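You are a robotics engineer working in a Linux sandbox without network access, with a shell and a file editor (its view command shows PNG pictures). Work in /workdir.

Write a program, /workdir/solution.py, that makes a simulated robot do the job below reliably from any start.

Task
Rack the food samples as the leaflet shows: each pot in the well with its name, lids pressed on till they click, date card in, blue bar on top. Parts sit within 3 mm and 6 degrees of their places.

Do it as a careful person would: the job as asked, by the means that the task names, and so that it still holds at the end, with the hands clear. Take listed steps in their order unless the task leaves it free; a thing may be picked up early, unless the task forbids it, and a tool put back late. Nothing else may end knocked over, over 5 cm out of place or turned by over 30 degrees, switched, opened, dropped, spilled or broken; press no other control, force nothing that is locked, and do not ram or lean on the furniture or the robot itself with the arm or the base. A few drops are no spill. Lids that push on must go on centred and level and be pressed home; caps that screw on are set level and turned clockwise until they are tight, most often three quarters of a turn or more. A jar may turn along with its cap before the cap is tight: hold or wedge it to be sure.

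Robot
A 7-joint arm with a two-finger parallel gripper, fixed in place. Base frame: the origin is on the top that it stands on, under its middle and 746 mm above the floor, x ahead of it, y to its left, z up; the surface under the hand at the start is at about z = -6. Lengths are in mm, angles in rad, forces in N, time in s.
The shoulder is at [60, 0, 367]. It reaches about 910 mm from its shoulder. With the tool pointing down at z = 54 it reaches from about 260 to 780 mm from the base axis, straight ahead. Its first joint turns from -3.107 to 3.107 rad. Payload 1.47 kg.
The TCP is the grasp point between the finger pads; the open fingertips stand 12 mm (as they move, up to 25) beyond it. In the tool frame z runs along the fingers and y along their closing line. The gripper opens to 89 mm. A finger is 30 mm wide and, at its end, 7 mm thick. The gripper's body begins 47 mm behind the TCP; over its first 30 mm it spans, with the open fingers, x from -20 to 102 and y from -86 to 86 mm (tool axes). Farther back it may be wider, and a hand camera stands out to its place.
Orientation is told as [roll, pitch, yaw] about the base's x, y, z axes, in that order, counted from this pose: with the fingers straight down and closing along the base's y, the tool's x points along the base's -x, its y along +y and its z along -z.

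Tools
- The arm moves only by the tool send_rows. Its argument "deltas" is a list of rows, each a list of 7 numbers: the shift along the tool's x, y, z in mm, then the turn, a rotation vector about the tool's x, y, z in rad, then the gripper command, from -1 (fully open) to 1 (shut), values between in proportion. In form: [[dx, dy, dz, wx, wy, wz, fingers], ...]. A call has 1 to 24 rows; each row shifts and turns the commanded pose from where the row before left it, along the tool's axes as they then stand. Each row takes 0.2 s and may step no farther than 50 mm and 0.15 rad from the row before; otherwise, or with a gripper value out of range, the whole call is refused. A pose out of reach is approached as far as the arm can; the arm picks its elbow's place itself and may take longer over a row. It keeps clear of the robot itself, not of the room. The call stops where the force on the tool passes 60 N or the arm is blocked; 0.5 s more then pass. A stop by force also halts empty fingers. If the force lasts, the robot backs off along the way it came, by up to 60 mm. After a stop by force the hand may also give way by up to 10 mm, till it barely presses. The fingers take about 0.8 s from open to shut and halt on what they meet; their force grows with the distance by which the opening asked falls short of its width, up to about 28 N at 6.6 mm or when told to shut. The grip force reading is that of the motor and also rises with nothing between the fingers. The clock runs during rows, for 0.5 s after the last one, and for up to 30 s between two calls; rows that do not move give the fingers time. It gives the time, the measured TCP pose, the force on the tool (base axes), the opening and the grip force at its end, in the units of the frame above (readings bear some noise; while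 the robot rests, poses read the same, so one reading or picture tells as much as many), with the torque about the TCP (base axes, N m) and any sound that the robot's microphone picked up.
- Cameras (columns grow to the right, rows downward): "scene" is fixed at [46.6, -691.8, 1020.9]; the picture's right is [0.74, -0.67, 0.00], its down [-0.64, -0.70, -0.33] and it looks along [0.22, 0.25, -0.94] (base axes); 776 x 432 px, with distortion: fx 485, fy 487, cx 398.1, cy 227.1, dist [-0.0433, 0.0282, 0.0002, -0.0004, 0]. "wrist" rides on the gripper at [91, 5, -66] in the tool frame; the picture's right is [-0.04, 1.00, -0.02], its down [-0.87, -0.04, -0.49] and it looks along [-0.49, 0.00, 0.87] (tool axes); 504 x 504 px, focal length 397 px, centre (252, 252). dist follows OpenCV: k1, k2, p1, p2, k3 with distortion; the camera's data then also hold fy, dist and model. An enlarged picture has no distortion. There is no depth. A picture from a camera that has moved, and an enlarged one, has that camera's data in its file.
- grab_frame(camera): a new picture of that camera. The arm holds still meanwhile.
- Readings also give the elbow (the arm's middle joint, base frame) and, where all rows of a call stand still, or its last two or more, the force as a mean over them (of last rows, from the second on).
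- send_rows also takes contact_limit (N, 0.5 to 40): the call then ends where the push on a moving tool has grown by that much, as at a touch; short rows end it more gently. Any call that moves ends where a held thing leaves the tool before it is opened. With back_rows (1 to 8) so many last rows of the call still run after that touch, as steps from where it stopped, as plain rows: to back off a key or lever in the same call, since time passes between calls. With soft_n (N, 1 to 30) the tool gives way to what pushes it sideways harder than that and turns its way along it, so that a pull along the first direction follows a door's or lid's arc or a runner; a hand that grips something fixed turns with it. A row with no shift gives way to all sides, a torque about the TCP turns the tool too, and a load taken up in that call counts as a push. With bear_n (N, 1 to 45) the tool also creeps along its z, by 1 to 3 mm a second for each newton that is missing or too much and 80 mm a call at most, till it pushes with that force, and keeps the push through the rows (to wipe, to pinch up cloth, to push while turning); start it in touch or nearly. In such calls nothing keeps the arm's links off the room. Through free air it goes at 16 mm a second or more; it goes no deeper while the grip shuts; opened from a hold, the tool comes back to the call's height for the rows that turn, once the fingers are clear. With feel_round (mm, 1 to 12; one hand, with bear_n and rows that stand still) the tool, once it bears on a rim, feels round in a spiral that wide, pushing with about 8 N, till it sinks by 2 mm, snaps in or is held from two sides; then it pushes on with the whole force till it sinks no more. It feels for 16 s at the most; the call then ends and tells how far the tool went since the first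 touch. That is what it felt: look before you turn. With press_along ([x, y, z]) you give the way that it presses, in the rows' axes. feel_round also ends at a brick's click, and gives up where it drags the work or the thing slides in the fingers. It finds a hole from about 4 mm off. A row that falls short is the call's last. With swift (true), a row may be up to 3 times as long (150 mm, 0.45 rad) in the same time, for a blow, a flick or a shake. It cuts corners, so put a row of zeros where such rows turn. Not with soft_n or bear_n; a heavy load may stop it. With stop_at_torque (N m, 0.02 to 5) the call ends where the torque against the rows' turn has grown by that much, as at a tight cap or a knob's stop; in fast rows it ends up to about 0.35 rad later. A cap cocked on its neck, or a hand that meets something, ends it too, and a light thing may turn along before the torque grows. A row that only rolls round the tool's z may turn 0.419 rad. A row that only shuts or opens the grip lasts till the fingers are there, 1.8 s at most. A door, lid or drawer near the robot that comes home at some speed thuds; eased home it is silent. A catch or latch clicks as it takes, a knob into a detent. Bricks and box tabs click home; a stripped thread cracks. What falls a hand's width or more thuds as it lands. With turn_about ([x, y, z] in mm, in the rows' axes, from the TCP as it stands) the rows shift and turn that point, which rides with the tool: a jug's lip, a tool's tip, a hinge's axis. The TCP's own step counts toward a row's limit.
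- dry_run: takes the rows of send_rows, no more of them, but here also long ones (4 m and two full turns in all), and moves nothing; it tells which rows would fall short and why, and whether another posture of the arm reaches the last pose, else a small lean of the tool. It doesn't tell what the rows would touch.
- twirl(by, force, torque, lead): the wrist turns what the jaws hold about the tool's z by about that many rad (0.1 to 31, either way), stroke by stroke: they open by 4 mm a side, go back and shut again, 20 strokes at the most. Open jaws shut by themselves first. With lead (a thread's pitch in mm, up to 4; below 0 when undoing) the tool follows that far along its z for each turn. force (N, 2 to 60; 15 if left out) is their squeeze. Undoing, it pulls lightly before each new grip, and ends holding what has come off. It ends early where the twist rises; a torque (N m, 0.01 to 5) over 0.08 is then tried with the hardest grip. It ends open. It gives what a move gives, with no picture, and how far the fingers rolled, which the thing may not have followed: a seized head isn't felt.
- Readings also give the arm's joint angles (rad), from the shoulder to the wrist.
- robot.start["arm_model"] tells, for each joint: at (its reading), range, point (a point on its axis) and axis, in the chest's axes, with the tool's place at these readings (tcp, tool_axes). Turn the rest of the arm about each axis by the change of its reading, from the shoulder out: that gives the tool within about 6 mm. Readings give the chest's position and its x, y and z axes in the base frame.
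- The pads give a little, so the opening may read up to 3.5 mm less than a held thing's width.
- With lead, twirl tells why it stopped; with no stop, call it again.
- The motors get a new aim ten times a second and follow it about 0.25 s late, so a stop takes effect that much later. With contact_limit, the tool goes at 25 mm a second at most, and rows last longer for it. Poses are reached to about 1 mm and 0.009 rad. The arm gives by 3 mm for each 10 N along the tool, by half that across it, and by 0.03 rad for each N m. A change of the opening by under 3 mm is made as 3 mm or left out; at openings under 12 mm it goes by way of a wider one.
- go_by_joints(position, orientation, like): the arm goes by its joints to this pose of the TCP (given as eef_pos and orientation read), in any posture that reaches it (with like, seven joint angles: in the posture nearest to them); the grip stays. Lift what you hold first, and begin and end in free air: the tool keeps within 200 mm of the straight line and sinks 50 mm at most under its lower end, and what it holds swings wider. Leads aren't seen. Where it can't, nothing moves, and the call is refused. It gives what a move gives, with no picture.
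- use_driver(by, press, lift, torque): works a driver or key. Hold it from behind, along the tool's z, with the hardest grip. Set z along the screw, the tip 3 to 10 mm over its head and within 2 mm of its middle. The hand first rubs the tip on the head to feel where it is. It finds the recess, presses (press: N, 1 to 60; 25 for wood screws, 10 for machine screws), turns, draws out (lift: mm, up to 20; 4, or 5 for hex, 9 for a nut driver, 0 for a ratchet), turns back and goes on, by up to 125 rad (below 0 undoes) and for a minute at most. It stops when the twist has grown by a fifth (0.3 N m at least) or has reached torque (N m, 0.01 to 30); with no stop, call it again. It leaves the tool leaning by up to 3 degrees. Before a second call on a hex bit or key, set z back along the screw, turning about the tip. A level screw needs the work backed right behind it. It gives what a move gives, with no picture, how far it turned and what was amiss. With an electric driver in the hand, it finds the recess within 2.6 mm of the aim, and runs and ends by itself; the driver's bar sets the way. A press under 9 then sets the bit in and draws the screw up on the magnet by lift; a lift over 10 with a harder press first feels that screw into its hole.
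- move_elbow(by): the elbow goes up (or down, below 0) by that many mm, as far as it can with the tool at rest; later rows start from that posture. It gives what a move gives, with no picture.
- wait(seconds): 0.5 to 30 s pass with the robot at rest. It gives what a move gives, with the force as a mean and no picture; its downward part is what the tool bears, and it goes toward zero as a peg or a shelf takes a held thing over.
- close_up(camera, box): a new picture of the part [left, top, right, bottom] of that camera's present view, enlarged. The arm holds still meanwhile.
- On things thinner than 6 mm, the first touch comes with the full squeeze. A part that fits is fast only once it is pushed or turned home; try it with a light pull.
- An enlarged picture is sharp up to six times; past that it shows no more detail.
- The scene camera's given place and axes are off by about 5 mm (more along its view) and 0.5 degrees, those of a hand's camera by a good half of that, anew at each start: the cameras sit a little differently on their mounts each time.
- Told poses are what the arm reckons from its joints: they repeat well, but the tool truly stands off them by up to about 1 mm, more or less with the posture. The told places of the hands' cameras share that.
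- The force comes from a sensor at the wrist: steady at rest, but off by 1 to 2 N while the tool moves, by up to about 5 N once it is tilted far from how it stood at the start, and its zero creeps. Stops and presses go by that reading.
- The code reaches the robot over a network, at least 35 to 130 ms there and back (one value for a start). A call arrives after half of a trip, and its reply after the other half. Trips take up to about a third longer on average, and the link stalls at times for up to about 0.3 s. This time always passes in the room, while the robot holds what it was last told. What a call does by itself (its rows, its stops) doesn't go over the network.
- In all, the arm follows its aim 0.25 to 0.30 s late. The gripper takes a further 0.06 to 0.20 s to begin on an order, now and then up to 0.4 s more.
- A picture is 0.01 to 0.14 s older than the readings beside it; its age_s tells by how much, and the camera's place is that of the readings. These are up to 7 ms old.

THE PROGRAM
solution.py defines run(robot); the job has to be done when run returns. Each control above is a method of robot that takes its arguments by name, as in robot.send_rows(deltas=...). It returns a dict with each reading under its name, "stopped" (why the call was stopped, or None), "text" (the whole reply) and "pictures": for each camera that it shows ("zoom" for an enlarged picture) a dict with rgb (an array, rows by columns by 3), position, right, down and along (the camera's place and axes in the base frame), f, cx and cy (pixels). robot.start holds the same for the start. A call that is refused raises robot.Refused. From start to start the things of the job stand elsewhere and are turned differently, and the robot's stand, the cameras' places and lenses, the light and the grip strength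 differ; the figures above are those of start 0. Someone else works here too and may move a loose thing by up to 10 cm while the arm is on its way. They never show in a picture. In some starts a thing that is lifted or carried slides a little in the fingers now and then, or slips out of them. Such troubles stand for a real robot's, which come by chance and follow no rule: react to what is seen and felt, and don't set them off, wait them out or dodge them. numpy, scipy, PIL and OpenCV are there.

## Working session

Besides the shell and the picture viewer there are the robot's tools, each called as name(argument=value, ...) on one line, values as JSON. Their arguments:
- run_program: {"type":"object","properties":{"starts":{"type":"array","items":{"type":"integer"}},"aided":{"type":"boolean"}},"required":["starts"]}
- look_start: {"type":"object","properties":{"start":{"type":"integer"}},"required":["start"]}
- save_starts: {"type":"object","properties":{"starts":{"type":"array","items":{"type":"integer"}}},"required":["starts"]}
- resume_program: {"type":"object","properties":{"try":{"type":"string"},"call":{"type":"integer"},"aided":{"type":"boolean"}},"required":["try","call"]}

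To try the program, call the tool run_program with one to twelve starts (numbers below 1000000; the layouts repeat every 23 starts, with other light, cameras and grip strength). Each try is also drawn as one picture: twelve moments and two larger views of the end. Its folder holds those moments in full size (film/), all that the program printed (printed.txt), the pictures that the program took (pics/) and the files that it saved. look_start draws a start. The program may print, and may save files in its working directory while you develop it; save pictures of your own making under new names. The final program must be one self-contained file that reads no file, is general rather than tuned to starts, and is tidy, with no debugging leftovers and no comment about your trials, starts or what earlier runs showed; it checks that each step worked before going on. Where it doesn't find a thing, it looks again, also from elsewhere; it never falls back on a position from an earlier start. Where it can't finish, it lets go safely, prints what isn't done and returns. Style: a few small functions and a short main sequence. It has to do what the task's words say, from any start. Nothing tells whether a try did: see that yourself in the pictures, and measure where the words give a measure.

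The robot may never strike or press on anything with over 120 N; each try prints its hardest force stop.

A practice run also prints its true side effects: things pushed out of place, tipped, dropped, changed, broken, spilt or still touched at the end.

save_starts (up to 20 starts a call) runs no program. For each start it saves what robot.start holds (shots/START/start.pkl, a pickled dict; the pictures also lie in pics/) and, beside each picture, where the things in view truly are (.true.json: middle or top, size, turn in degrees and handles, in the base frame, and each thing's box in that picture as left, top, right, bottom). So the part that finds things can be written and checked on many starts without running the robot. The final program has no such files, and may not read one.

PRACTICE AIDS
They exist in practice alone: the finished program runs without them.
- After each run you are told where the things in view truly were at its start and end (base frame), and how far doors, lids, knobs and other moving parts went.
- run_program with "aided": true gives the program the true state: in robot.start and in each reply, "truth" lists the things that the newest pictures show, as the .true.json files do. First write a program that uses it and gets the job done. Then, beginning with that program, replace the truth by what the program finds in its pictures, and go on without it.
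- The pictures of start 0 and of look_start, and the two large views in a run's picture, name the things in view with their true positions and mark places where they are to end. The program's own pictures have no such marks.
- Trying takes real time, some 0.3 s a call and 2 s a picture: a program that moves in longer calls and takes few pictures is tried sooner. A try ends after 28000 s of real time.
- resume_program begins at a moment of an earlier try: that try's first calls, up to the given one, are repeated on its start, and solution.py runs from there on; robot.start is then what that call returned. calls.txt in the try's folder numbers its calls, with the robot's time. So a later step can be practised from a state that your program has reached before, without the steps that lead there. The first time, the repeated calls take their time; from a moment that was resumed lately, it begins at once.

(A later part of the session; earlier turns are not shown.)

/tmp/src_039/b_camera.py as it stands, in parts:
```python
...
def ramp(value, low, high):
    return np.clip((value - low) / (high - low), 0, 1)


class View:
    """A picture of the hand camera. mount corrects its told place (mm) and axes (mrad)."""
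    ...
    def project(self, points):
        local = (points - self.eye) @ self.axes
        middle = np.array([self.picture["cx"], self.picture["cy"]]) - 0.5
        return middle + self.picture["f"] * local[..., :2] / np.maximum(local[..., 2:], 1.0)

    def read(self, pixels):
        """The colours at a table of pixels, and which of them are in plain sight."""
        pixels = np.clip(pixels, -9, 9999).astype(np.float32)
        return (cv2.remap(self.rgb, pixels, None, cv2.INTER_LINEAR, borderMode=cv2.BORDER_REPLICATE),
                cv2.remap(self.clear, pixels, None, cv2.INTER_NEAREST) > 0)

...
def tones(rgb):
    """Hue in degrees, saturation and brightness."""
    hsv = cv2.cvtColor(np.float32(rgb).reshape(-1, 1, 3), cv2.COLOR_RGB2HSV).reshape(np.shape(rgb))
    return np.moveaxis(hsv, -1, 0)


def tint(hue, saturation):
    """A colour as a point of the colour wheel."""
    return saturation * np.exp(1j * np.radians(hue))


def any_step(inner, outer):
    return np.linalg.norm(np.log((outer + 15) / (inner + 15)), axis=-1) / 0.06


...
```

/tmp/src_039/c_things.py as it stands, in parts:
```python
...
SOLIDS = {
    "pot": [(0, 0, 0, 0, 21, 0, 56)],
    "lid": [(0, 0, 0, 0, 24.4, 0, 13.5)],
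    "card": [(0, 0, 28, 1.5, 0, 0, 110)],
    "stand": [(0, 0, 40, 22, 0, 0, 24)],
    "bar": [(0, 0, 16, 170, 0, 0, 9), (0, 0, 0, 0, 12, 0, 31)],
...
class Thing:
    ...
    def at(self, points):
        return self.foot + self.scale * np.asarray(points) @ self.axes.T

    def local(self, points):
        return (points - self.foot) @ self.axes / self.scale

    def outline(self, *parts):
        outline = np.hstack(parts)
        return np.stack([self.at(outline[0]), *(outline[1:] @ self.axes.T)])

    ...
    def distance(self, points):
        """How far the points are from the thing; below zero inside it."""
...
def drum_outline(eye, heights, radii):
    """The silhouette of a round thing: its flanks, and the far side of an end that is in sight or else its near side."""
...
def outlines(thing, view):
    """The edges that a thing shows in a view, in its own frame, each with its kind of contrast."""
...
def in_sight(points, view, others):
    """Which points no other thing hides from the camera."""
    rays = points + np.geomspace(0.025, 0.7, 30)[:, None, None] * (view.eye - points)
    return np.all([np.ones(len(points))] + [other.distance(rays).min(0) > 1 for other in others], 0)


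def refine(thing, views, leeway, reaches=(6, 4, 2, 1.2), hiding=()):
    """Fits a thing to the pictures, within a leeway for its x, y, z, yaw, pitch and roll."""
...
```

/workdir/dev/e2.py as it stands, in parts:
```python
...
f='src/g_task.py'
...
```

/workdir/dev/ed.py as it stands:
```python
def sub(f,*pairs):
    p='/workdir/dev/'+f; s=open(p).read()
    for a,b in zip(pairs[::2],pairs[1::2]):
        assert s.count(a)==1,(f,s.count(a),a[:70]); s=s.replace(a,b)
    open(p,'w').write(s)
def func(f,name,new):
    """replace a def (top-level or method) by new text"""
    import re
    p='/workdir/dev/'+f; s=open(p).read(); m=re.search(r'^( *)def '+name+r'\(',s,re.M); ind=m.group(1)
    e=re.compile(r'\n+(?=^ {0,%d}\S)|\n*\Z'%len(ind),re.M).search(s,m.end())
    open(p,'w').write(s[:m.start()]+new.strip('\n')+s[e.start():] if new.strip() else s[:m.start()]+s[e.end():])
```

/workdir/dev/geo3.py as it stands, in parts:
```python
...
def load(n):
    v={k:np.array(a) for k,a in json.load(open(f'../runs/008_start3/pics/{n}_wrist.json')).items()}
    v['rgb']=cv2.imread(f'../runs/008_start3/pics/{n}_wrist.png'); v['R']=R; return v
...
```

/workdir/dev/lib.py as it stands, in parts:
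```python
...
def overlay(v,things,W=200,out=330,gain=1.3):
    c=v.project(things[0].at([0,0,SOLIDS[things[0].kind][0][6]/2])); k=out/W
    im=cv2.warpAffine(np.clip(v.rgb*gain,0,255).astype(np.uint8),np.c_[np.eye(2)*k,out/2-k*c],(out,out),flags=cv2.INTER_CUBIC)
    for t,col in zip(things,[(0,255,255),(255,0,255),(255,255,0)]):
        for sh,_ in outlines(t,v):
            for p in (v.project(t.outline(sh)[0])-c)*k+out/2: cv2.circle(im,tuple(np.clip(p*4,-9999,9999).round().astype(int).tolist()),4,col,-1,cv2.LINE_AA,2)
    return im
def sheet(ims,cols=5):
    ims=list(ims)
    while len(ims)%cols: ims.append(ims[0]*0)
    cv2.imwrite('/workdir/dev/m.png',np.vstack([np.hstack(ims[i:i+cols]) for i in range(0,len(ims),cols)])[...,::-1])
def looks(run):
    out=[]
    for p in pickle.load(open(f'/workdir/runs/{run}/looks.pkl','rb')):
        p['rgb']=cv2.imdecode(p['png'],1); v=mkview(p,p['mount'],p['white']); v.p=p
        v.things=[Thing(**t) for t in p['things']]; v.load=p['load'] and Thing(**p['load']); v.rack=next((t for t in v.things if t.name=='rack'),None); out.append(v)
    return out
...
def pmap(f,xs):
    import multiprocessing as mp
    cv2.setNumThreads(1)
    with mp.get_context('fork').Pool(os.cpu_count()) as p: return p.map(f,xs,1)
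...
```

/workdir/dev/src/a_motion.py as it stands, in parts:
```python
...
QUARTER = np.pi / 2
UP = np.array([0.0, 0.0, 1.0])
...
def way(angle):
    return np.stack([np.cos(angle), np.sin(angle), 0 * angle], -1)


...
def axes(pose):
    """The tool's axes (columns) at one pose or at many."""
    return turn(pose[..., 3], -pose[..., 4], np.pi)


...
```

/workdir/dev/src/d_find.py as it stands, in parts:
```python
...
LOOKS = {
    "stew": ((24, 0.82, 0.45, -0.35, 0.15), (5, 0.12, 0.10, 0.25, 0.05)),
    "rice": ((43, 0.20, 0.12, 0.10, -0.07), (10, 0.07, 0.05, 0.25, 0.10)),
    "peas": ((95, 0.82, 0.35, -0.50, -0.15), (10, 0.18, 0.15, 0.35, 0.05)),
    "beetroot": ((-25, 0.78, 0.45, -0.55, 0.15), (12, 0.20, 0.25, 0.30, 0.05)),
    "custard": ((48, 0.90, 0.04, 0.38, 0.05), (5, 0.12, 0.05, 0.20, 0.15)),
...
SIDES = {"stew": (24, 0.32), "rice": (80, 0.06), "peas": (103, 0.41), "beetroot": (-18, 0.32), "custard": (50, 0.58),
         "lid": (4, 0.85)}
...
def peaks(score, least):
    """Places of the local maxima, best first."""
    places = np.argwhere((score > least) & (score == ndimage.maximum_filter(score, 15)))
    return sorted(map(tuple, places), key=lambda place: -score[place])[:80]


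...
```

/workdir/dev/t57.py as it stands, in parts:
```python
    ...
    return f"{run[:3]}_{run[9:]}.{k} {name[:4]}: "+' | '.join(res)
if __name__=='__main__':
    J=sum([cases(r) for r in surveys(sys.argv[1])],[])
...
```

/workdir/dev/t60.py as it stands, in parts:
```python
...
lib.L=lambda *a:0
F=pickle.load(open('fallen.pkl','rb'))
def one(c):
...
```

```bash
cd /workdir/dev; cp -r src src_043
cat > new_find.py <<'E'
# The ways in which a round thing may have come to rest: yaw and pitch.
LEANS = [(yaw, pitch) for pitch in np.arange(7) * QUARTER / 6
         for yaw in np.linspace(0, 2 * np.pi, 1 + int(27 * np.sin(pitch)), endpoint=False)]
# The coloured part of a round thing: its heights and radii.
COLOURED = {"pot": ((1, 41), (19.6, 19.6)), "lid": ((0, 13.2), (24, 24))}


def slopes(rgb, seen):
    """The edges of a picture, each as a vector at twice the angle of its normal."""
    light = np.log(rgb + 15)
    slope = np.sum((cv2.Sobel(light, -1, 1, 0) + 1j * cv2.Sobel(light, -1, 0, 1)) ** 2, -1)
    slope *= ndimage.binary_erosion(seen) / (np.abs(slope) + 0.15)
    return np.dstack([slope.real, slope.imag]).astype(np.float32)


def newly_coloured(view, earlier, name, table):
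    """Where a picture has the colour of a thing and has changed since the earlier view from about the same place."""
    before = min(earlier, key=lambda other: np.linalg.norm(other.eye - view.eye))
    old, seen = before.colours(view.ground(table))
    now, old = (cv2.GaussianBlur(rgb, (0, 0), 1) for rgb in (view.rgb, old))
    changed = ramp(any_step(now, old * np.median((now + 1) / (old + 1), (0, 1))), 1.5, 3.5)
    shades = np.linspace(tint(*SIDES[name]), tint(*LOOKS[name][0][:2]), 6)
    return np.float32(changed * ramp(np.abs(tint(*tones(now)[:2])[..., None] - shades).min(-1), 0.2, 0.07)), seen & (view.clear > 0)


def sample(image, pixels):
    return ndimage.map_coordinates(np.float32(image), np.moveaxis(pixels, -1, 0)[::-1], order=1)


def pose_scores(view, maps, thing, middles):
    """How well a thing, in its present turn, fits the maps of a view (edges and colour) with its middle at these points."""
    points, along, _ = thing.outline(*(shape for shape, _ in outlines(thing, view)))
    origin, rim = view.project(thing.middle), view.project(points)
    angles = 2 * np.arctan2(*(view.project(points + along) - rim).T)
    patch = view.project(thing.at(drum_outline(thing.local(view.eye), *COLOURED[thing.kind])[0]))
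    marks = [(rim, way(-angles))] + [(patch + grown * (patch - patch.mean(0)), weight * UP)
                                    for grown, weight in ((-0.7, 0.2), (-0.4, 0.3), (-0.15, 0.5), (0.25, -0.7))]
    half = int(np.abs(rim - origin).max() * 1.4)
    kernel = np.zeros((2 * half + 1, 2 * half + 1, 3), np.float32)
    for pixels, weights in marks:
        np.add.at(kernel, tuple(np.round(pixels - origin + half).astype(int).T[::-1]), weights / len(pixels))
    near = cv2.getRectSubPix(maps, (4 * half + 1, 4 * half + 1), origin.tolist())
    return sample(cv2.matchTemplate(near, kernel, cv2.TM_CCORR), view.project(middles) - origin + half)


def spot_fallen(views, earlier, thing, table, others):
    """Looks for a round thing that may lie anyhow: first for a new patch of its colour, then for its outline there."""
    colours = {view: newly_coloured(view, earlier, thing.name, table) for view in views}
    points = np.moveaxis(np.mgrid[-450:451:5.0, -450:451:5.0, 6:90:10.0], 0, -1) + [*thing.foot[:2], table]
    total, count = np.sum([[sample(image, view.project(points)) for image in (cv2.blur(colour * seen, (17, 17)), seen)]
                           for view, (colour, seen) in colours.items()], 0)
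    blobs = total / (count + 0.5)
    twins = [other for other in others if other.kind == thing.kind]
    found = []
    for place in peaks(blobs.max(2), 0.2):
        start = points[place][np.argmax(blobs[place])]
        if any(other.distance(start) < 8 for other in twins): continue
        showing = [view for view in views if sample(colours[view][1], view.project(start[None]))[0] and in_sight(start[None] + 15 * UP, view, others)[0]]
        if not showing: continue
        maps = {view: np.dstack([cv2.GaussianBlur(slopes(view.rgb, view.clear), (0, 0), 0.7), colours[view][0]]) for view in showing}
        middles = start + np.mgrid[-20:21:2, -20:21:2, -21:22:3].reshape(3, -1).T
        middles = middles[middles[:, 2] > table]
        guesses = []
        for yaw, pitch in LEANS:
            guess = Thing(thing.name, start, yaw, thing.scale, pitch)
            guess.foot = 2 * start - guess.middle
            scores = sum(pose_scores(view, maps[view], guess, middles) for view in showing) / (len(showing) + 0.5)
            guesses.append((scores.max(), replace(guess, foot=guess.foot + middles[np.argmax(scores)] - start)))
        score, guess = min(guesses, key=best_first)
        fitted, match = refine(guess, showing, (3, 3, 3, 0.15, 0.15, 0), (3, 2, 1.5), others)
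        found.append((score, fitted, match, blobs[place].max(), len(showing), guess))
        if len(found) == 5: break
    return sorted(found, key=best_first)
E
cat > t61.py <<'E'
import lib
from lib import *
lib.L=lambda *a:0
def ground(self,height):
    rows,columns=np.indices(self.clear.shape)+0.5
    rays=np.dstack([columns-self.picture['cx'],rows-self.picture['cy'],0*rows+self.picture['f']])@self.axes.T
    return self.eye+rays*((height-self.eye[2])/np.minimum(rays[...,2:],-1))
View.ground=ground
exec(open('new_find.py').read())
F=pickle.load(open('fallen.pkl','rb'))
def case(c):
    run,name,u,I=F[c]; V=looks(run); E=[v for v in V if v.rack][:6]
    k=next((k for k in range(max(I[0]-3,14),I[-1]-1) if k+6<=len(V) and all(np.linalg.norm(a.eye-b.eye)<45 for a,b in zip(V[k:k+6],E))),None)
    if k is None: return None
    t,=[t for t in V[k].things if t.name==name]
    return V[k-1:k+6],E,t,V[k].rack,[o for o in V[k].things if o is not t and o.kind in('robot','rack','leaflet','pot')],u
def one(c):
    C=case(c)
    if not C: return None
    W,E,t,rack,others,u=C; t0=time.time(); p=np.array(u['centre'])
    R=spot_fallen(W,E,t,rack.foot[2],others)
    s=f"{c}{t.name[:4]}/{u['tilt']} "+(f"d{(R[0][1].middle-p).round().astype(int)} t{np.degrees(R[0][1].pitch):.0f} " if R else '')+' '.join(f"{np.linalg.norm(f.middle-p):.0f}:s{s:.2f},m{m:.2f},b{b:.1f},n{n}" for s,f,m,b,n,g in R[:2])
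    v=min(W,key=lambda v:np.abs(v.project(p)-[252,200]).max())
    im=overlay(v,[R[0][1]] if R else [Thing(t.name,p)],W=80,out=160); cv2.putText(im,str(c),(2,12),0,.45,(255,255,255))
    return s,im
if __name__=='__main__':
    R=[r for r in pmap(one,list(map(int,sys.argv[1:])) or range(len(F))) if r]
    print('\n'.join(r[0] for r in R)); sheet([r[1] for r in R],8)
E
time python3 t61.py 31 39 46 35 55 28 44 19
```

```text
31rice/91 d[-113   51   -6] t56 124:s0.56,m0.32,b1.0,n2 272:s0.54,m0.00,b0.9,n2
46cust/89 d[ 24 -10 -17] t88 31:s0.50,m0.71,b0.7,n4 361:s0.50,m0.37,b1.0,n2
35stew/47 d[ 1 -2  3] t45 4:s0.81,m0.81,b0.7,n4 207:s0.45,m0.32,b1.0,n2
55peas/57 d[-1  0  1] t45 1:s0.59,m0.93,b0.4,n2
28cust/88 d[  0 -42 -10] t59 43:s0.82,m0.65,b0.9,n5 388:s0.56,m0.84,b0.7,n1
44peas/81 d[ 1  0 -1] t79 2:s0.65,m0.86,b0.6,n6
19cust/91 d[-9 -1 10] t14 14:s0.74,m0.59,b0.7,n3 305:s0.33,m0.37,b0.4,n4
real	0m23.143s
user	0m38.333s
sys	0m2.125s
```

```bash
cd /workdir/dev; cat > t62.py <<'E'
from t61 import *
ims=[]
for c in map(int,sys.argv[1:]):
    W,E,t,rack,others,u=case(c); p=np.array(u['centre'])
    v=min(W[1:],key=lambda v:np.abs(v.project(p)-[252,200]).max()); e=min(E,key=lambda o:np.linalg.norm(o.eye-v.eye))
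    old,seen=e.colours(v.ground(rack.foot[2])); now,old=(cv2.GaussianBlur(r,(0,0),1) for r in (v.rgb,old))
    st=any_step(now,old*np.median((now+1)/(old+1),(0,1))); col,seen=newly_coloured(v,E,t.name,rack.foot[2])
    print(c,np.linalg.norm(e.eye-v.eye).round(1),np.median((now+1)/(old+1),(0,1)),np.median(st).round(2))
    ims+=[cv2.resize(np.uint8(np.clip(x,0,255)),(300,300),interpolation=cv2.INTER_AREA) for x in (v.rgb*1.3,np.dstack([st*40*seen]*3),np.dstack([col*255*seen]*3))]
sheet(ims,6)
E
python3 t62.py 31 46 28 19
```

```text
31 1.0 [1.04 1.04 1.04] 0.32
46 0.6 [1.04 1.04 1.04] 0.61
28 0.9 [1. 1. 1.] 0.78
19 0.8 [0.96 0.96 0.96] 0.43
```

View /workdir/dev/m.png

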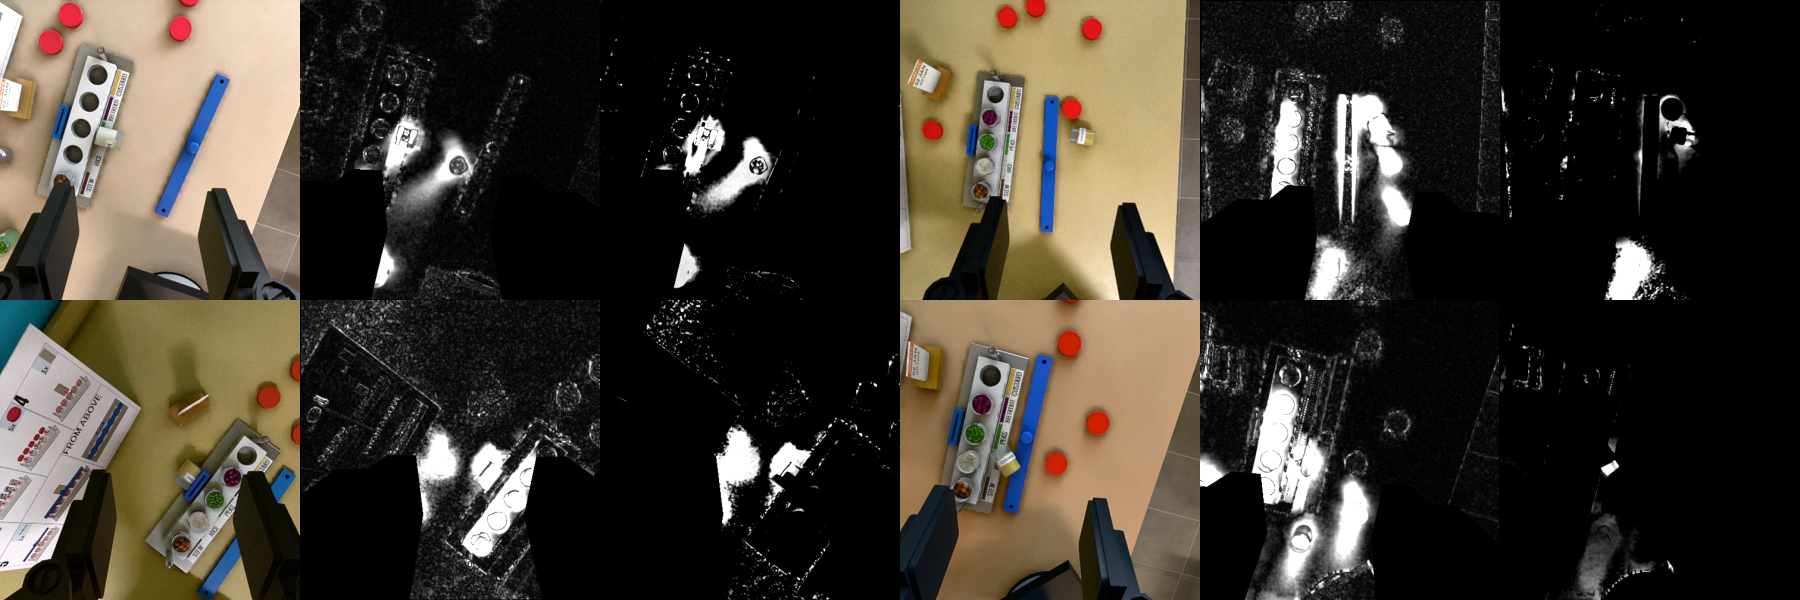

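```bash
cd /workdir/dev; python3 - <<'E'
from ed import *
func('new_find.py','newly_coloured','''def clues(view, earlier, name, table):
    """Maps of what is new in a picture since the earlier view from there: edges (two maps), a thing's colour, any colour."""
    before = min(earlier, key=lambda other: np.linalg.norm(other.eye - view.eye))
    old, seen = before.colours(view.ground(table))
    now, old = (cv2.GaussianBlur(rgb, (0, 0), 1) for rgb in (view.rgb, old))
    seen &= view.clear > 0
    changed = seen * ramp(any_step(now, old * np.median((now + 1) / (old + 1), (0, 1))), 1.5, 3.5)
    standing = changed * ramp(any_step(now, cv2.medianBlur(cv2.convertScaleAbs(now), 91).astype(float)), 1.5, 3.5)
    shades = np.linspace(tint(*SIDES[name]), tint(*LOOKS[name][0][:2]), 6)
    alike = ramp(np.abs(tint(*tones(now)[:2])[..., None] - shades).min(-1), 0.2, 0.05)
    edges = cv2.GaussianBlur(slopes(view.rgb, view.clear), (0, 0), 0.7) * ndimage.maximum_filter(changed, 3)[..., None]
    return np.dstack([edges, standing * alike, standing]).astype(np.float32), seen
''')
func('new_find.py','pose_scores','''def pose_scores(view, maps, thing, middles):
    """How well a thing, in its present turn, fits the clues of a view with its middle at these points."""
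    points, along, _ = thing.outline(*(shape for shape, _ in outlines(thing, view)))
    origin, rim = view.project(thing.middle), view.project(points)
    angles = 2 * np.arctan2(*(view.project(points + along) - rim).T)
    patch = view.project(thing.at(drum_outline(thing.local(view.eye), *COLOURED[thing.kind])[0]))
    marks = [(rim, WE * way(-angles) @ np.eye(3, 4))]
    for pixels, weights in ((patch, [0, 0, WK, 0]), (rim, [0, 0, 0, WF])):
        marks += [(pixels + grown * (pixels - pixels.mean(0)), share * np.array(weights))
                  for grown, share in ((-0.7, 0.2), (-0.4, 0.3), (-0.15, 0.5), (0.25, -WO))]
    half = int(np.abs(rim - origin).max() * 1.5)
    kernel = np.zeros((2 * half + 1, 2 * half + 1, 4), np.float32)
    for pixels, weights in marks:
        np.add.at(kernel, tuple(np.round(pixels - origin + half).astype(int).T[::-1]), weights / len(pixels))
    near = cv2.warpAffine(maps, np.c_[np.eye(2), 2 * half - origin], (4 * half + 1, 4 * half + 1))
    return sample(cv2.matchTemplate(near, kernel, cv2.TM_CCORR), view.project(middles) - origin + half)


WE, WK, WF, WO = 1.0, 0.3, 0.3, 0.7
''')
func('new_find.py','spot_fallen','''def spot_fallen(views, earlier, thing, table, others):
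    """Looks for a round thing that may lie anyhow: first for a new patch of its colour, then for its outline there."""
    maps = {view: clues(view, earlier, thing.name, table) for view in views}
    points = np.moveaxis(np.mgrid[-450:451:5.0, -450:451:5.0, 6:90:10.0], 0, -1) + [*thing.foot[:2], table]
    total, count = np.sum([[sample(image, view.project(points)) for image in (cv2.blur(clue[..., 2], (17, 17)), seen)]
                           for view, (clue, seen) in maps.items()], 0)
    blobs = total / (count + 0.5)
    twins = [other for other in others if other.kind == thing.kind]
    radius, _, height = thing.scale * np.array(SOLIDS[thing.kind][0][4:])
    found = []; n = 0
    for place in peaks(blobs.max(2), 0.15):
        start = points[place][np.argmax(blobs[place])]
        if any(other.distance(start) < 8 for other in twins): continue
        showing = [view for view in views if sample(maps[view][1], view.project(start[None]))[0] and in_sight(start[None] + 15 * UP, view, others)[0]]
        if not showing: continue
        middles = start + np.mgrid[-22:23:2, -22:23:2, -30:31:3].reshape(3, -1).T
        guesses = []
        for yaw, pitch in LEANS:
            guess = Thing(thing.name, start, yaw, thing.scale, pitch)
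            guess.foot = 2 * start - guess.middle
            scores = sum(pose_scores(view, maps[view][0], guess, middles) for view in showing) / (len(showing) + 0.5)
            lowest = middles[:, 2] - table - radius * np.sin(pitch) - height / 2 * np.cos(pitch)
            scores -= (lowest < -5) + 0.03 * ramp(lowest, 2, 10) + 0.03 * np.sin(2 * pitch)
            guesses.append((scores.max(), replace(guess, foot=guess.foot + middles[np.argmax(scores)] - start)))
        for score, guess in sorted(guesses, key=best_first)[:4]:
            fitted, match = refine(guess, showing, (3, 3, 3, 0.15, 0.15, 0), (3, 2, 1.5), others)
            found.append((score + match, fitted, match, blobs[place].max(), len(showing), guess))
        n += 1
        if n == 5: break
    found = sorted(found, key=best_first)
    return found[:1] + [f for f in found if np.linalg.norm(f[1].foot - found[0][1].foot) > 12]
''')
sub('t61.py','V[k-1:k+6]','V[k:k+6]','s{s:.2f}','s{s-m:.2f}')
E
time python3 t61.py 31 39 46 35 55 28 44 19
```

```text
31rice/91 d[ 69 121  43] t75 146:s0.44,m0.83,b0.6,n2 141:s0.41,m0.80,b0.6,n2
46cust/89 d[ 1 -1 -1] t91 1:s0.40,m0.82,b0.6,n3 17:s0.37,m0.81,b0.6,n3
35stew/47 d[ 0 -1  2] t43 2:s0.48,m0.79,b0.5,n3 13:s0.45,m0.76,b0.5,n3
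55peas/57 d[-1  0  1] t45 1:s0.48,m0.93,b0.4,n2 11:s0.44,m0.68,b0.4,n2
28cust/88 d[ -7 -43  -4] t94 44:s0.48,m0.70,b0.9,n4 44:s0.49,m0.67,b0.9,n4
44peas/81 d[ 1  0 -1] t78 1:s0.48,m0.87,b0.5,n5
19cust/91 d[-17   0   1] t83 17:s0.49,m0.86,b0.7,n2 1:s0.50,m0.81,b0.7,n2
real	0m33.368s
user	0m54.647s
sys	0m2.019s
```

```bash
cd /workdir/dev; cat > t62.py <<'E'
from t61 import *
def one(c):
    W,E,t,rack,others,u=case(c); p=np.array(u['centre']); R=spot_fallen(W,E,t,rack.foot[2],others); ims=[]
    print(c,[(round(np.linalg.norm(f.middle-p)),round(s-m,2),round(m,2),n) for s,f,m,b,n,g in R if np.linalg.norm(f.middle-p)<30][:3])
    for v in sorted(W,key=lambda v:np.abs(v.project(p)-[252,200]).max())[:2]:
        M,seen=clues(v,E,t.name,rack.foot[2]); ims.append(overlay(v,[R[0][1]],W=130,out=230))
        k=230/130; A=np.c_[np.eye(2)*k,115-k*v.project(p)]
        ims+=[cv2.warpAffine(np.uint8(np.clip(x,0,255)),A,(230,230)) for x in (v.rgb*1.3,255*np.dstack([np.hypot(M[...,0],M[...,1]),M[...,2]*.7,M[...,3]]))]
    return ims
sheet(sum(pmap(one,list(map(int,sys.argv[1:]))),[]),6)
E
python3 t62.py 31 28 19 | sed 's/np.float64//g'
```

```text
31 []
28 []
19 [(17, (0.49), (0.86), 2), (1, (0.5), (0.81), 2), (12, (0.49), (0.79), 2)]
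```

View /workdir/dev/m.png

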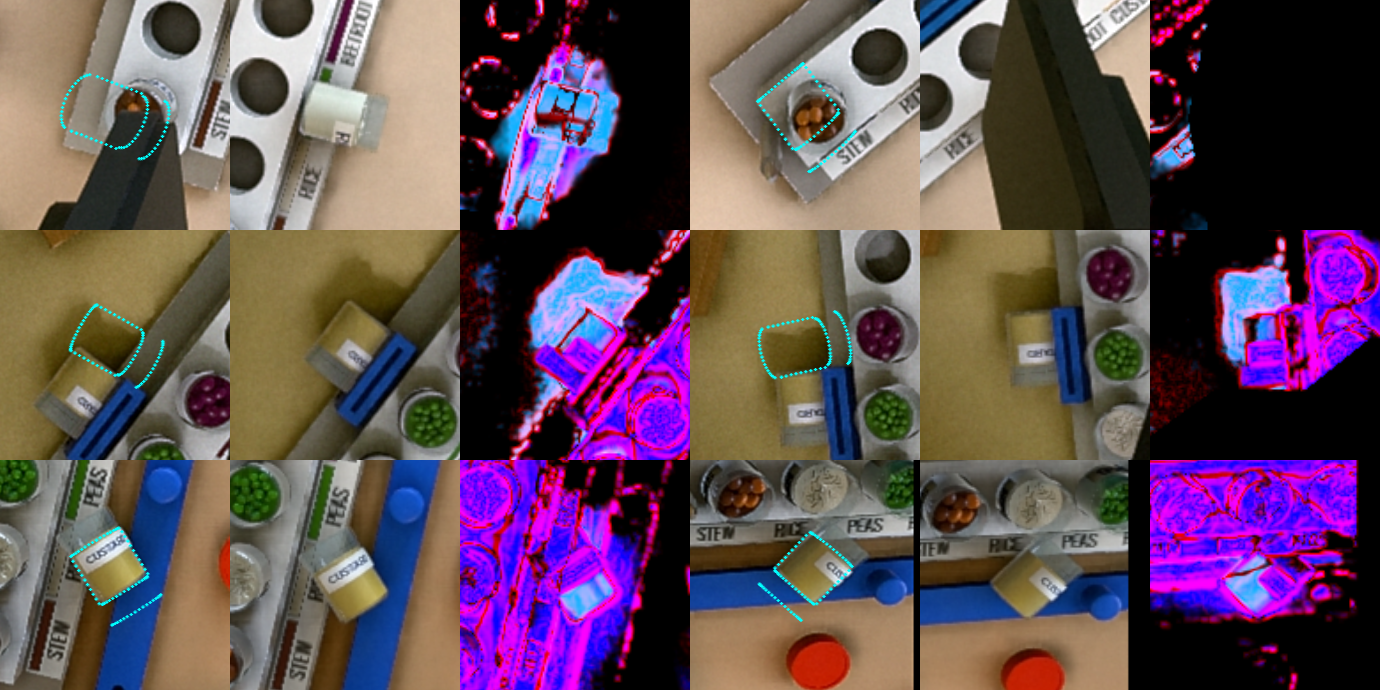

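```bash
cd /workdir/dev; python3 - <<'E'
from ed import *
sub('new_find.py','((1, 41), (19.6','((1, 24), (19.6',
'''    edges = cv2.GaussianBlur(slopes(view.rgb, view.clear), (0, 0), 0.7) * ndimage.maximum_filter(changed, 3)[..., None]
    return np.dstack([edges, standing * alike, standing]).astype(np.float32), seen''',
'''    light = np.log(view.rgb + 15)
    slope = np.sum((cv2.Sobel(light, -1, 1, 0) + 1j * cv2.Sobel(light, -1, 0, 1)) ** 2, -1)
    size = np.abs(slope) + 1e-6
    slope *= ramp(size / (cv2.GaussianBlur(size, (0, 0), 2.5) + 0.03), 0.4, 1.4) / size * ndimage.maximum_filter(changed, 3)
    return cv2.GaussianBlur(np.dstack([slope.real, slope.imag, changed * alike, standing]).astype(np.float32), (0, 0), 0.7), seen''',
'''    for pixels, weights in ((patch, [0, 0, WK, 0]), (rim, [0, 0, 0, WF])):''','''    for pixels, weights, out in ((patch, [0, 0, WK, 0], WKO), (rim, [0, 0, 0, WF], WO)):''',
'(0.25, -WO)','(0.25, -out)','WE, WK, WF, WO = 1.0, 0.3, 0.3, 0.7','WE, WK, WF, WO, WKO = 1.0, 0.2, 0.15, 0.5, 0.2',
'''-22:23:2, -22:23:2, -30:31:3].reshape(3, -1).T
''','''-40:41:2, -40:41:2, 5:88:3].reshape(3, -1).T + (table - start[2]) * UP
        middles = middles[np.all([other.distance(middles) > (radius / 2 if other.kind == thing.kind else 3) for other in others], 0)]
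''',
'''    near = cv2.warpAffine(maps, np.c_[np.eye(2), 2 * half - origin], (4 * half + 1, 4 * half + 1))
    return sample(cv2.matchTemplate(near, kernel, cv2.TM_CCORR), view.project(middles) - origin + half)''',
'''    near = cv2.warpAffine(maps, np.c_[np.eye(2), half + 50 - origin], (2 * half + 101, 2 * half + 101))
    return cv2.matchTemplate(near, kernel, cv2.TM_CCORR).ravel()[middles]''',
'''        guesses = []
''','''        guesses = []
        spots = {view: np.clip(view.project(middles) - view.project(start) + 50, 0, 100).round().astype(int) @ [1, 101] for view in showing}
''','guess, middles) for view in showing)','guess, spots[view]) for view in showing)','(score + match, fitted','(score + 0.3 * match, fitted')
sub('t61.py','s{s-m:.2f}','s{s-.3*m:.2f}',',b{b:.1f}','')
E
time python3 t61.py
```

```text
0beet/89 d[ 1 12  1] t98 12:s0.35,m0.83,n3 4:s0.35,m0.81,n3
1cust/89 d[0 0 6] t88 6:s0.50,m0.86,n2 213:s0.13,m0.73,n3
2rice/89 d[ 0  0 -2] t91 2:s0.43,m0.97,n2 15:s0.43,m0.81,n2
3beet/89 d[15  3 10] t88 18:s0.47,m0.70,n2 4:s0.42,m0.85,n2
4peas/89 d[ 2 -1 -1] t90 2:s0.55,m0.89,n2 11:s0.46,m0.93,n2
5cust/89 d[ 1 -1  2] t90 2:s0.53,m0.99,n2 14:s0.44,m0.90,n2
6stew/89 d[ 1 -1  0] t85 2:s0.43,m0.86,n3 3:s0.37,m0.87,n3
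7cust/89 d[1 0 1] t92 1:s0.41,m0.91,n3 27:s0.40,m0.82,n3
8beet/89 d[2 0 2] t90 3:s0.45,m0.98,n2 12:s0.43,m0.85,n2
9peas/89 d[ 1  0 -2] t88 2:s0.38,m0.91,n3 12:s0.36,m0.80,n3
10rice/90 d[ 1  0 -2] t92 3:s0.47,m0.97,n2 12:s0.41,m0.88,n2
11stew/89 d[1 0 2] t88 2:s0.38,m0.93,n4 13:s0.35,m0.77,n4
12peas/89 d[1 1 0] t88 1:s0.42,m0.94,n3 15:s0.38,m0.83,n3
13peas/89 d[ 0  1 -3] t92 3:s0.47,m0.89,n3 193:s0.17,m0.77,n3
14peas/89 d[-1  0  1] t90 1:s0.37,m0.95,n3 4:s0.36,m0.89,n3
15cust/89 d[1 1 0] t89 2:s0.53,m0.99,n2 15:s0.52,m0.96,n2
16peas/89 d[-3  1 -1] t87 4:s0.37,m0.93,n1 12:s0.35,m0.97,n1
17peas/89 d[ 1  2 -2] t83 3:s0.40,m0.89,n4 11:s0.37,m0.70,n4
18cust/89 d[0 1 0] t88 1:s0.50,m0.94,n3 15:s0.49,m0.91,n3
19cust/91 d[0 0 0] t90 1:s0.34,m0.88,n2 12:s0.33,m0.77,n2
20beet/88 d[-1  1  1] t90 2:s0.46,m0.84,n2 14:s0.38,m0.81,n2
21beet/89 d[ 0 -1 -2] t92 2:s0.45,m0.93,n3 17:s0.37,m0.91,n3
22peas/89 d[18 -7 16] t44 25:s0.29,m0.88,n1 13:s0.31,m0.77,n1
23stew/89 d[ 1 -1 -1] t83 2:s0.41,m0.92,n3 14:s0.39,m0.73,n3
24stew/89 d[ 1  1 -1] t92 2:s0.46,m0.89,n4 15:s0.41,m0.74,n4
25cust/89 d[ 6  3 16] t84 17:s0.42,m0.97,n1 17:s0.40,m0.97,n1
26cust/89 d[1 0 1] t88 2:s0.44,m0.96,n1 14:s0.35,m0.90,n1
27cust/89 d[0 0 0] t90 0:s0.36,m0.92,n3 20:s0.33,m0.88,n1
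28cust/88 d[-1  0  2] t88 2:s0.40,m0.94,n4 11:s0.38,m0.86,n4
29cust/89 d[-8 -7  7] t86 13:s0.40,m0.89,n4 44:s0.38,m0.78,n4
30stew/89 d[ 0  0 -2] t87 2:s0.52,m0.82,n2 8:s0.50,m0.87,n2
31rice/91 d[ 9 35 -1] t91 36:s0.25,m0.76,n3 12:s0.26,m0.69,n3
32stew/89 d[0 2 5] t88 5:s0.34,m0.91,n1 14:s0.33,m0.88,n1
33rice/89 d[-1  0 -1] t90 2:s0.47,m0.99,n2 2:s0.41,m0.87,n2
34peas/89 d[ 3 -2  6] t91 8:s0.36,m0.92,n2 17:s0.30,m0.87,n2
35stew/47 d[0 1 3] t35 4:s0.30,m0.83,n3 13:s0.31,m0.78,n3
41rice/86 d[1 1 5] t51 5:s0.47,m0.89,n1 6:s0.44,m0.77,n1
42cust/89 d[ 1 -1  1] t90 2:s0.51,m0.99,n2 12:s0.47,m0.80,n2
43rice/89 d[ 0 -1  2] t93 2:s0.55,m0.97,n2 15:s0.49,m0.88,n2
44peas/81 d[1 0 0] t78 1:s0.32,m0.87,n5
45beet/89 d[ 1  0 -2] t91 2:s0.45,m0.83,n3 13:s0.42,m0.79,n3
46cust/89 d[ 65 -19  -7] t86 68:s0.31,m0.81,n3 14:s0.30,m0.77,n3
47rice/89 d[ 0  2 -1] t89 3:s0.51,m0.93,n2 19:s0.46,m0.78,n2
48cust/89 d[0 1 0] t88 1:s0.48,m0.93,n3 20:s0.42,m0.79,n3
49cust/89 d[ 1  1 -1] t88 2:s0.46,m0.93,n3 15:s0.40,m0.78,n3
50peas/89 d[-1  0  3] t89 3:s0.42,m0.87,n3 3:s0.39,m0.86,n3
52cust/89 d[-8 -1  0] t87 8:s0.22,m0.81,n4 13:s0.23,m0.72,n4
53cust/89 d[-1  1  1] t88 2:s0.29,m0.92,n4 38:s0.29,m0.77,n4
54stew/49 d[2 1 1] t44 2:s0.44,m0.84,n3 167:s0.20,m0.33,n2
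55peas/57 d[-2 -1 -3] t46 3:s0.30,m0.87,n2 21:s0.27,m0.85,n2
real	2m46.938s
user	5m17.227s
sys	0m6.235s
```

```bash
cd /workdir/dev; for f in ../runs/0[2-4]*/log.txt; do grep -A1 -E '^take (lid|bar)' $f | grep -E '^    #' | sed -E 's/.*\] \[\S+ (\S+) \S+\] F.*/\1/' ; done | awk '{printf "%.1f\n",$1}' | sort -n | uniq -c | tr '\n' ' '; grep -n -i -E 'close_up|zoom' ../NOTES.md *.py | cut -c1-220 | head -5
```

```text
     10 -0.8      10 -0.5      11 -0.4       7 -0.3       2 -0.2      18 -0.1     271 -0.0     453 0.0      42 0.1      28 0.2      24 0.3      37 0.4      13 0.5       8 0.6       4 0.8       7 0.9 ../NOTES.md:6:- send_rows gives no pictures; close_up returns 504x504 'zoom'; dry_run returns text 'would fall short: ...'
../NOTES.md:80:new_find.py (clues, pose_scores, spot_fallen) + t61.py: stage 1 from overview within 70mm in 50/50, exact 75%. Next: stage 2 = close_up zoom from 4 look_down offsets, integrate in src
x1.py:4:    r = robot.close_up(camera='scene', box=[400, 30, 660, 250]); print(r['text'], {k:v for k,v in r['pictures']['zoom'].items() if k!='rgb'}, r['pictures']['zoom']['rgb'].shape, r.keys())
x1.py:5:    r = robot.close_up(camera='scene', box=[410, 130, 610, 250])
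x1.py:11:    r = robot.close_up(camera='wrist', box=[0, 0, 504, 504]);  print(r['text'], {k:v for k,v in r['pictures']['zoom'].items() if k!='rgb'}, r['pictures']['zoom']['rgb'].shape)
```

```bash
cd /workdir/dev; for f in ../runs/0[2-4]*/log.txt; do grep -H -A1 -E '^take (lid|bar)' $f | grep -E '\] \[\S+ -0.(8|79) ' | sed -E 's/.*runs.//; s/.log.txt//; s/ q.*//' ; done | cut -c1-130
```

```text
022_start18-    #270 send 1  t428 [210.3 6.0 68.6] [0.0 -0.8 3.14] F[0.0 -0.0 -1.0] w73.7/0
026_start41-    #298 send 1  t465 [209.0 6.0 68.6] [-0.0 -0.8 -3.14] F[1.0 -0.0 -1.0] w73.6/0
029_start41-    #276 send 1  t446 [209.4 6.2 69.2] [0.0 -0.8 -3.14] F[1.0 0.0 -2.0] w74.0/0
029_start87-    #271 send 1  t436 [208.9 6.3 68.7] [0.0 -0.8 -3.14] F[-0.0 -1.0 -0.0] w73.6/0
037_start110-    #352 send 1  t575 [166.4 6.2 27.9] [0.0 -0.8 3.13] F[-1.0 -1.0 -0.0] w51.1/18
038_start110-    #306 send 1  t494 [167.7 5.4 27.8] [0.0 -0.8 3.14] F[-1.0 -1.0 -1.0] w51.1/18
039_start133-    #322 send 1  t500 [165.5 5.5 27.7] [-0.0 -0.8 -3.14] F[1.0 0.0 0.0] w51.3/21
040_start156-    #285 send 1  t454 [166.5 8.8 25.5] [-0.01 -0.8 -2.88] F[0.0 0.0 0.0] w51.1/22
041_start179-    #284 send 1  t434 [165.8 8.0 26.3] [-0.0 -0.79 -2.88] F[-0.0 0.0 -0.0] w51.3/22
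044_start173-    #647 send 1  t1106 [454.7 232.9 29.2] [0.0 -0.8 2.62] F[0.0 -1.0 1.0] w45.2/22
```

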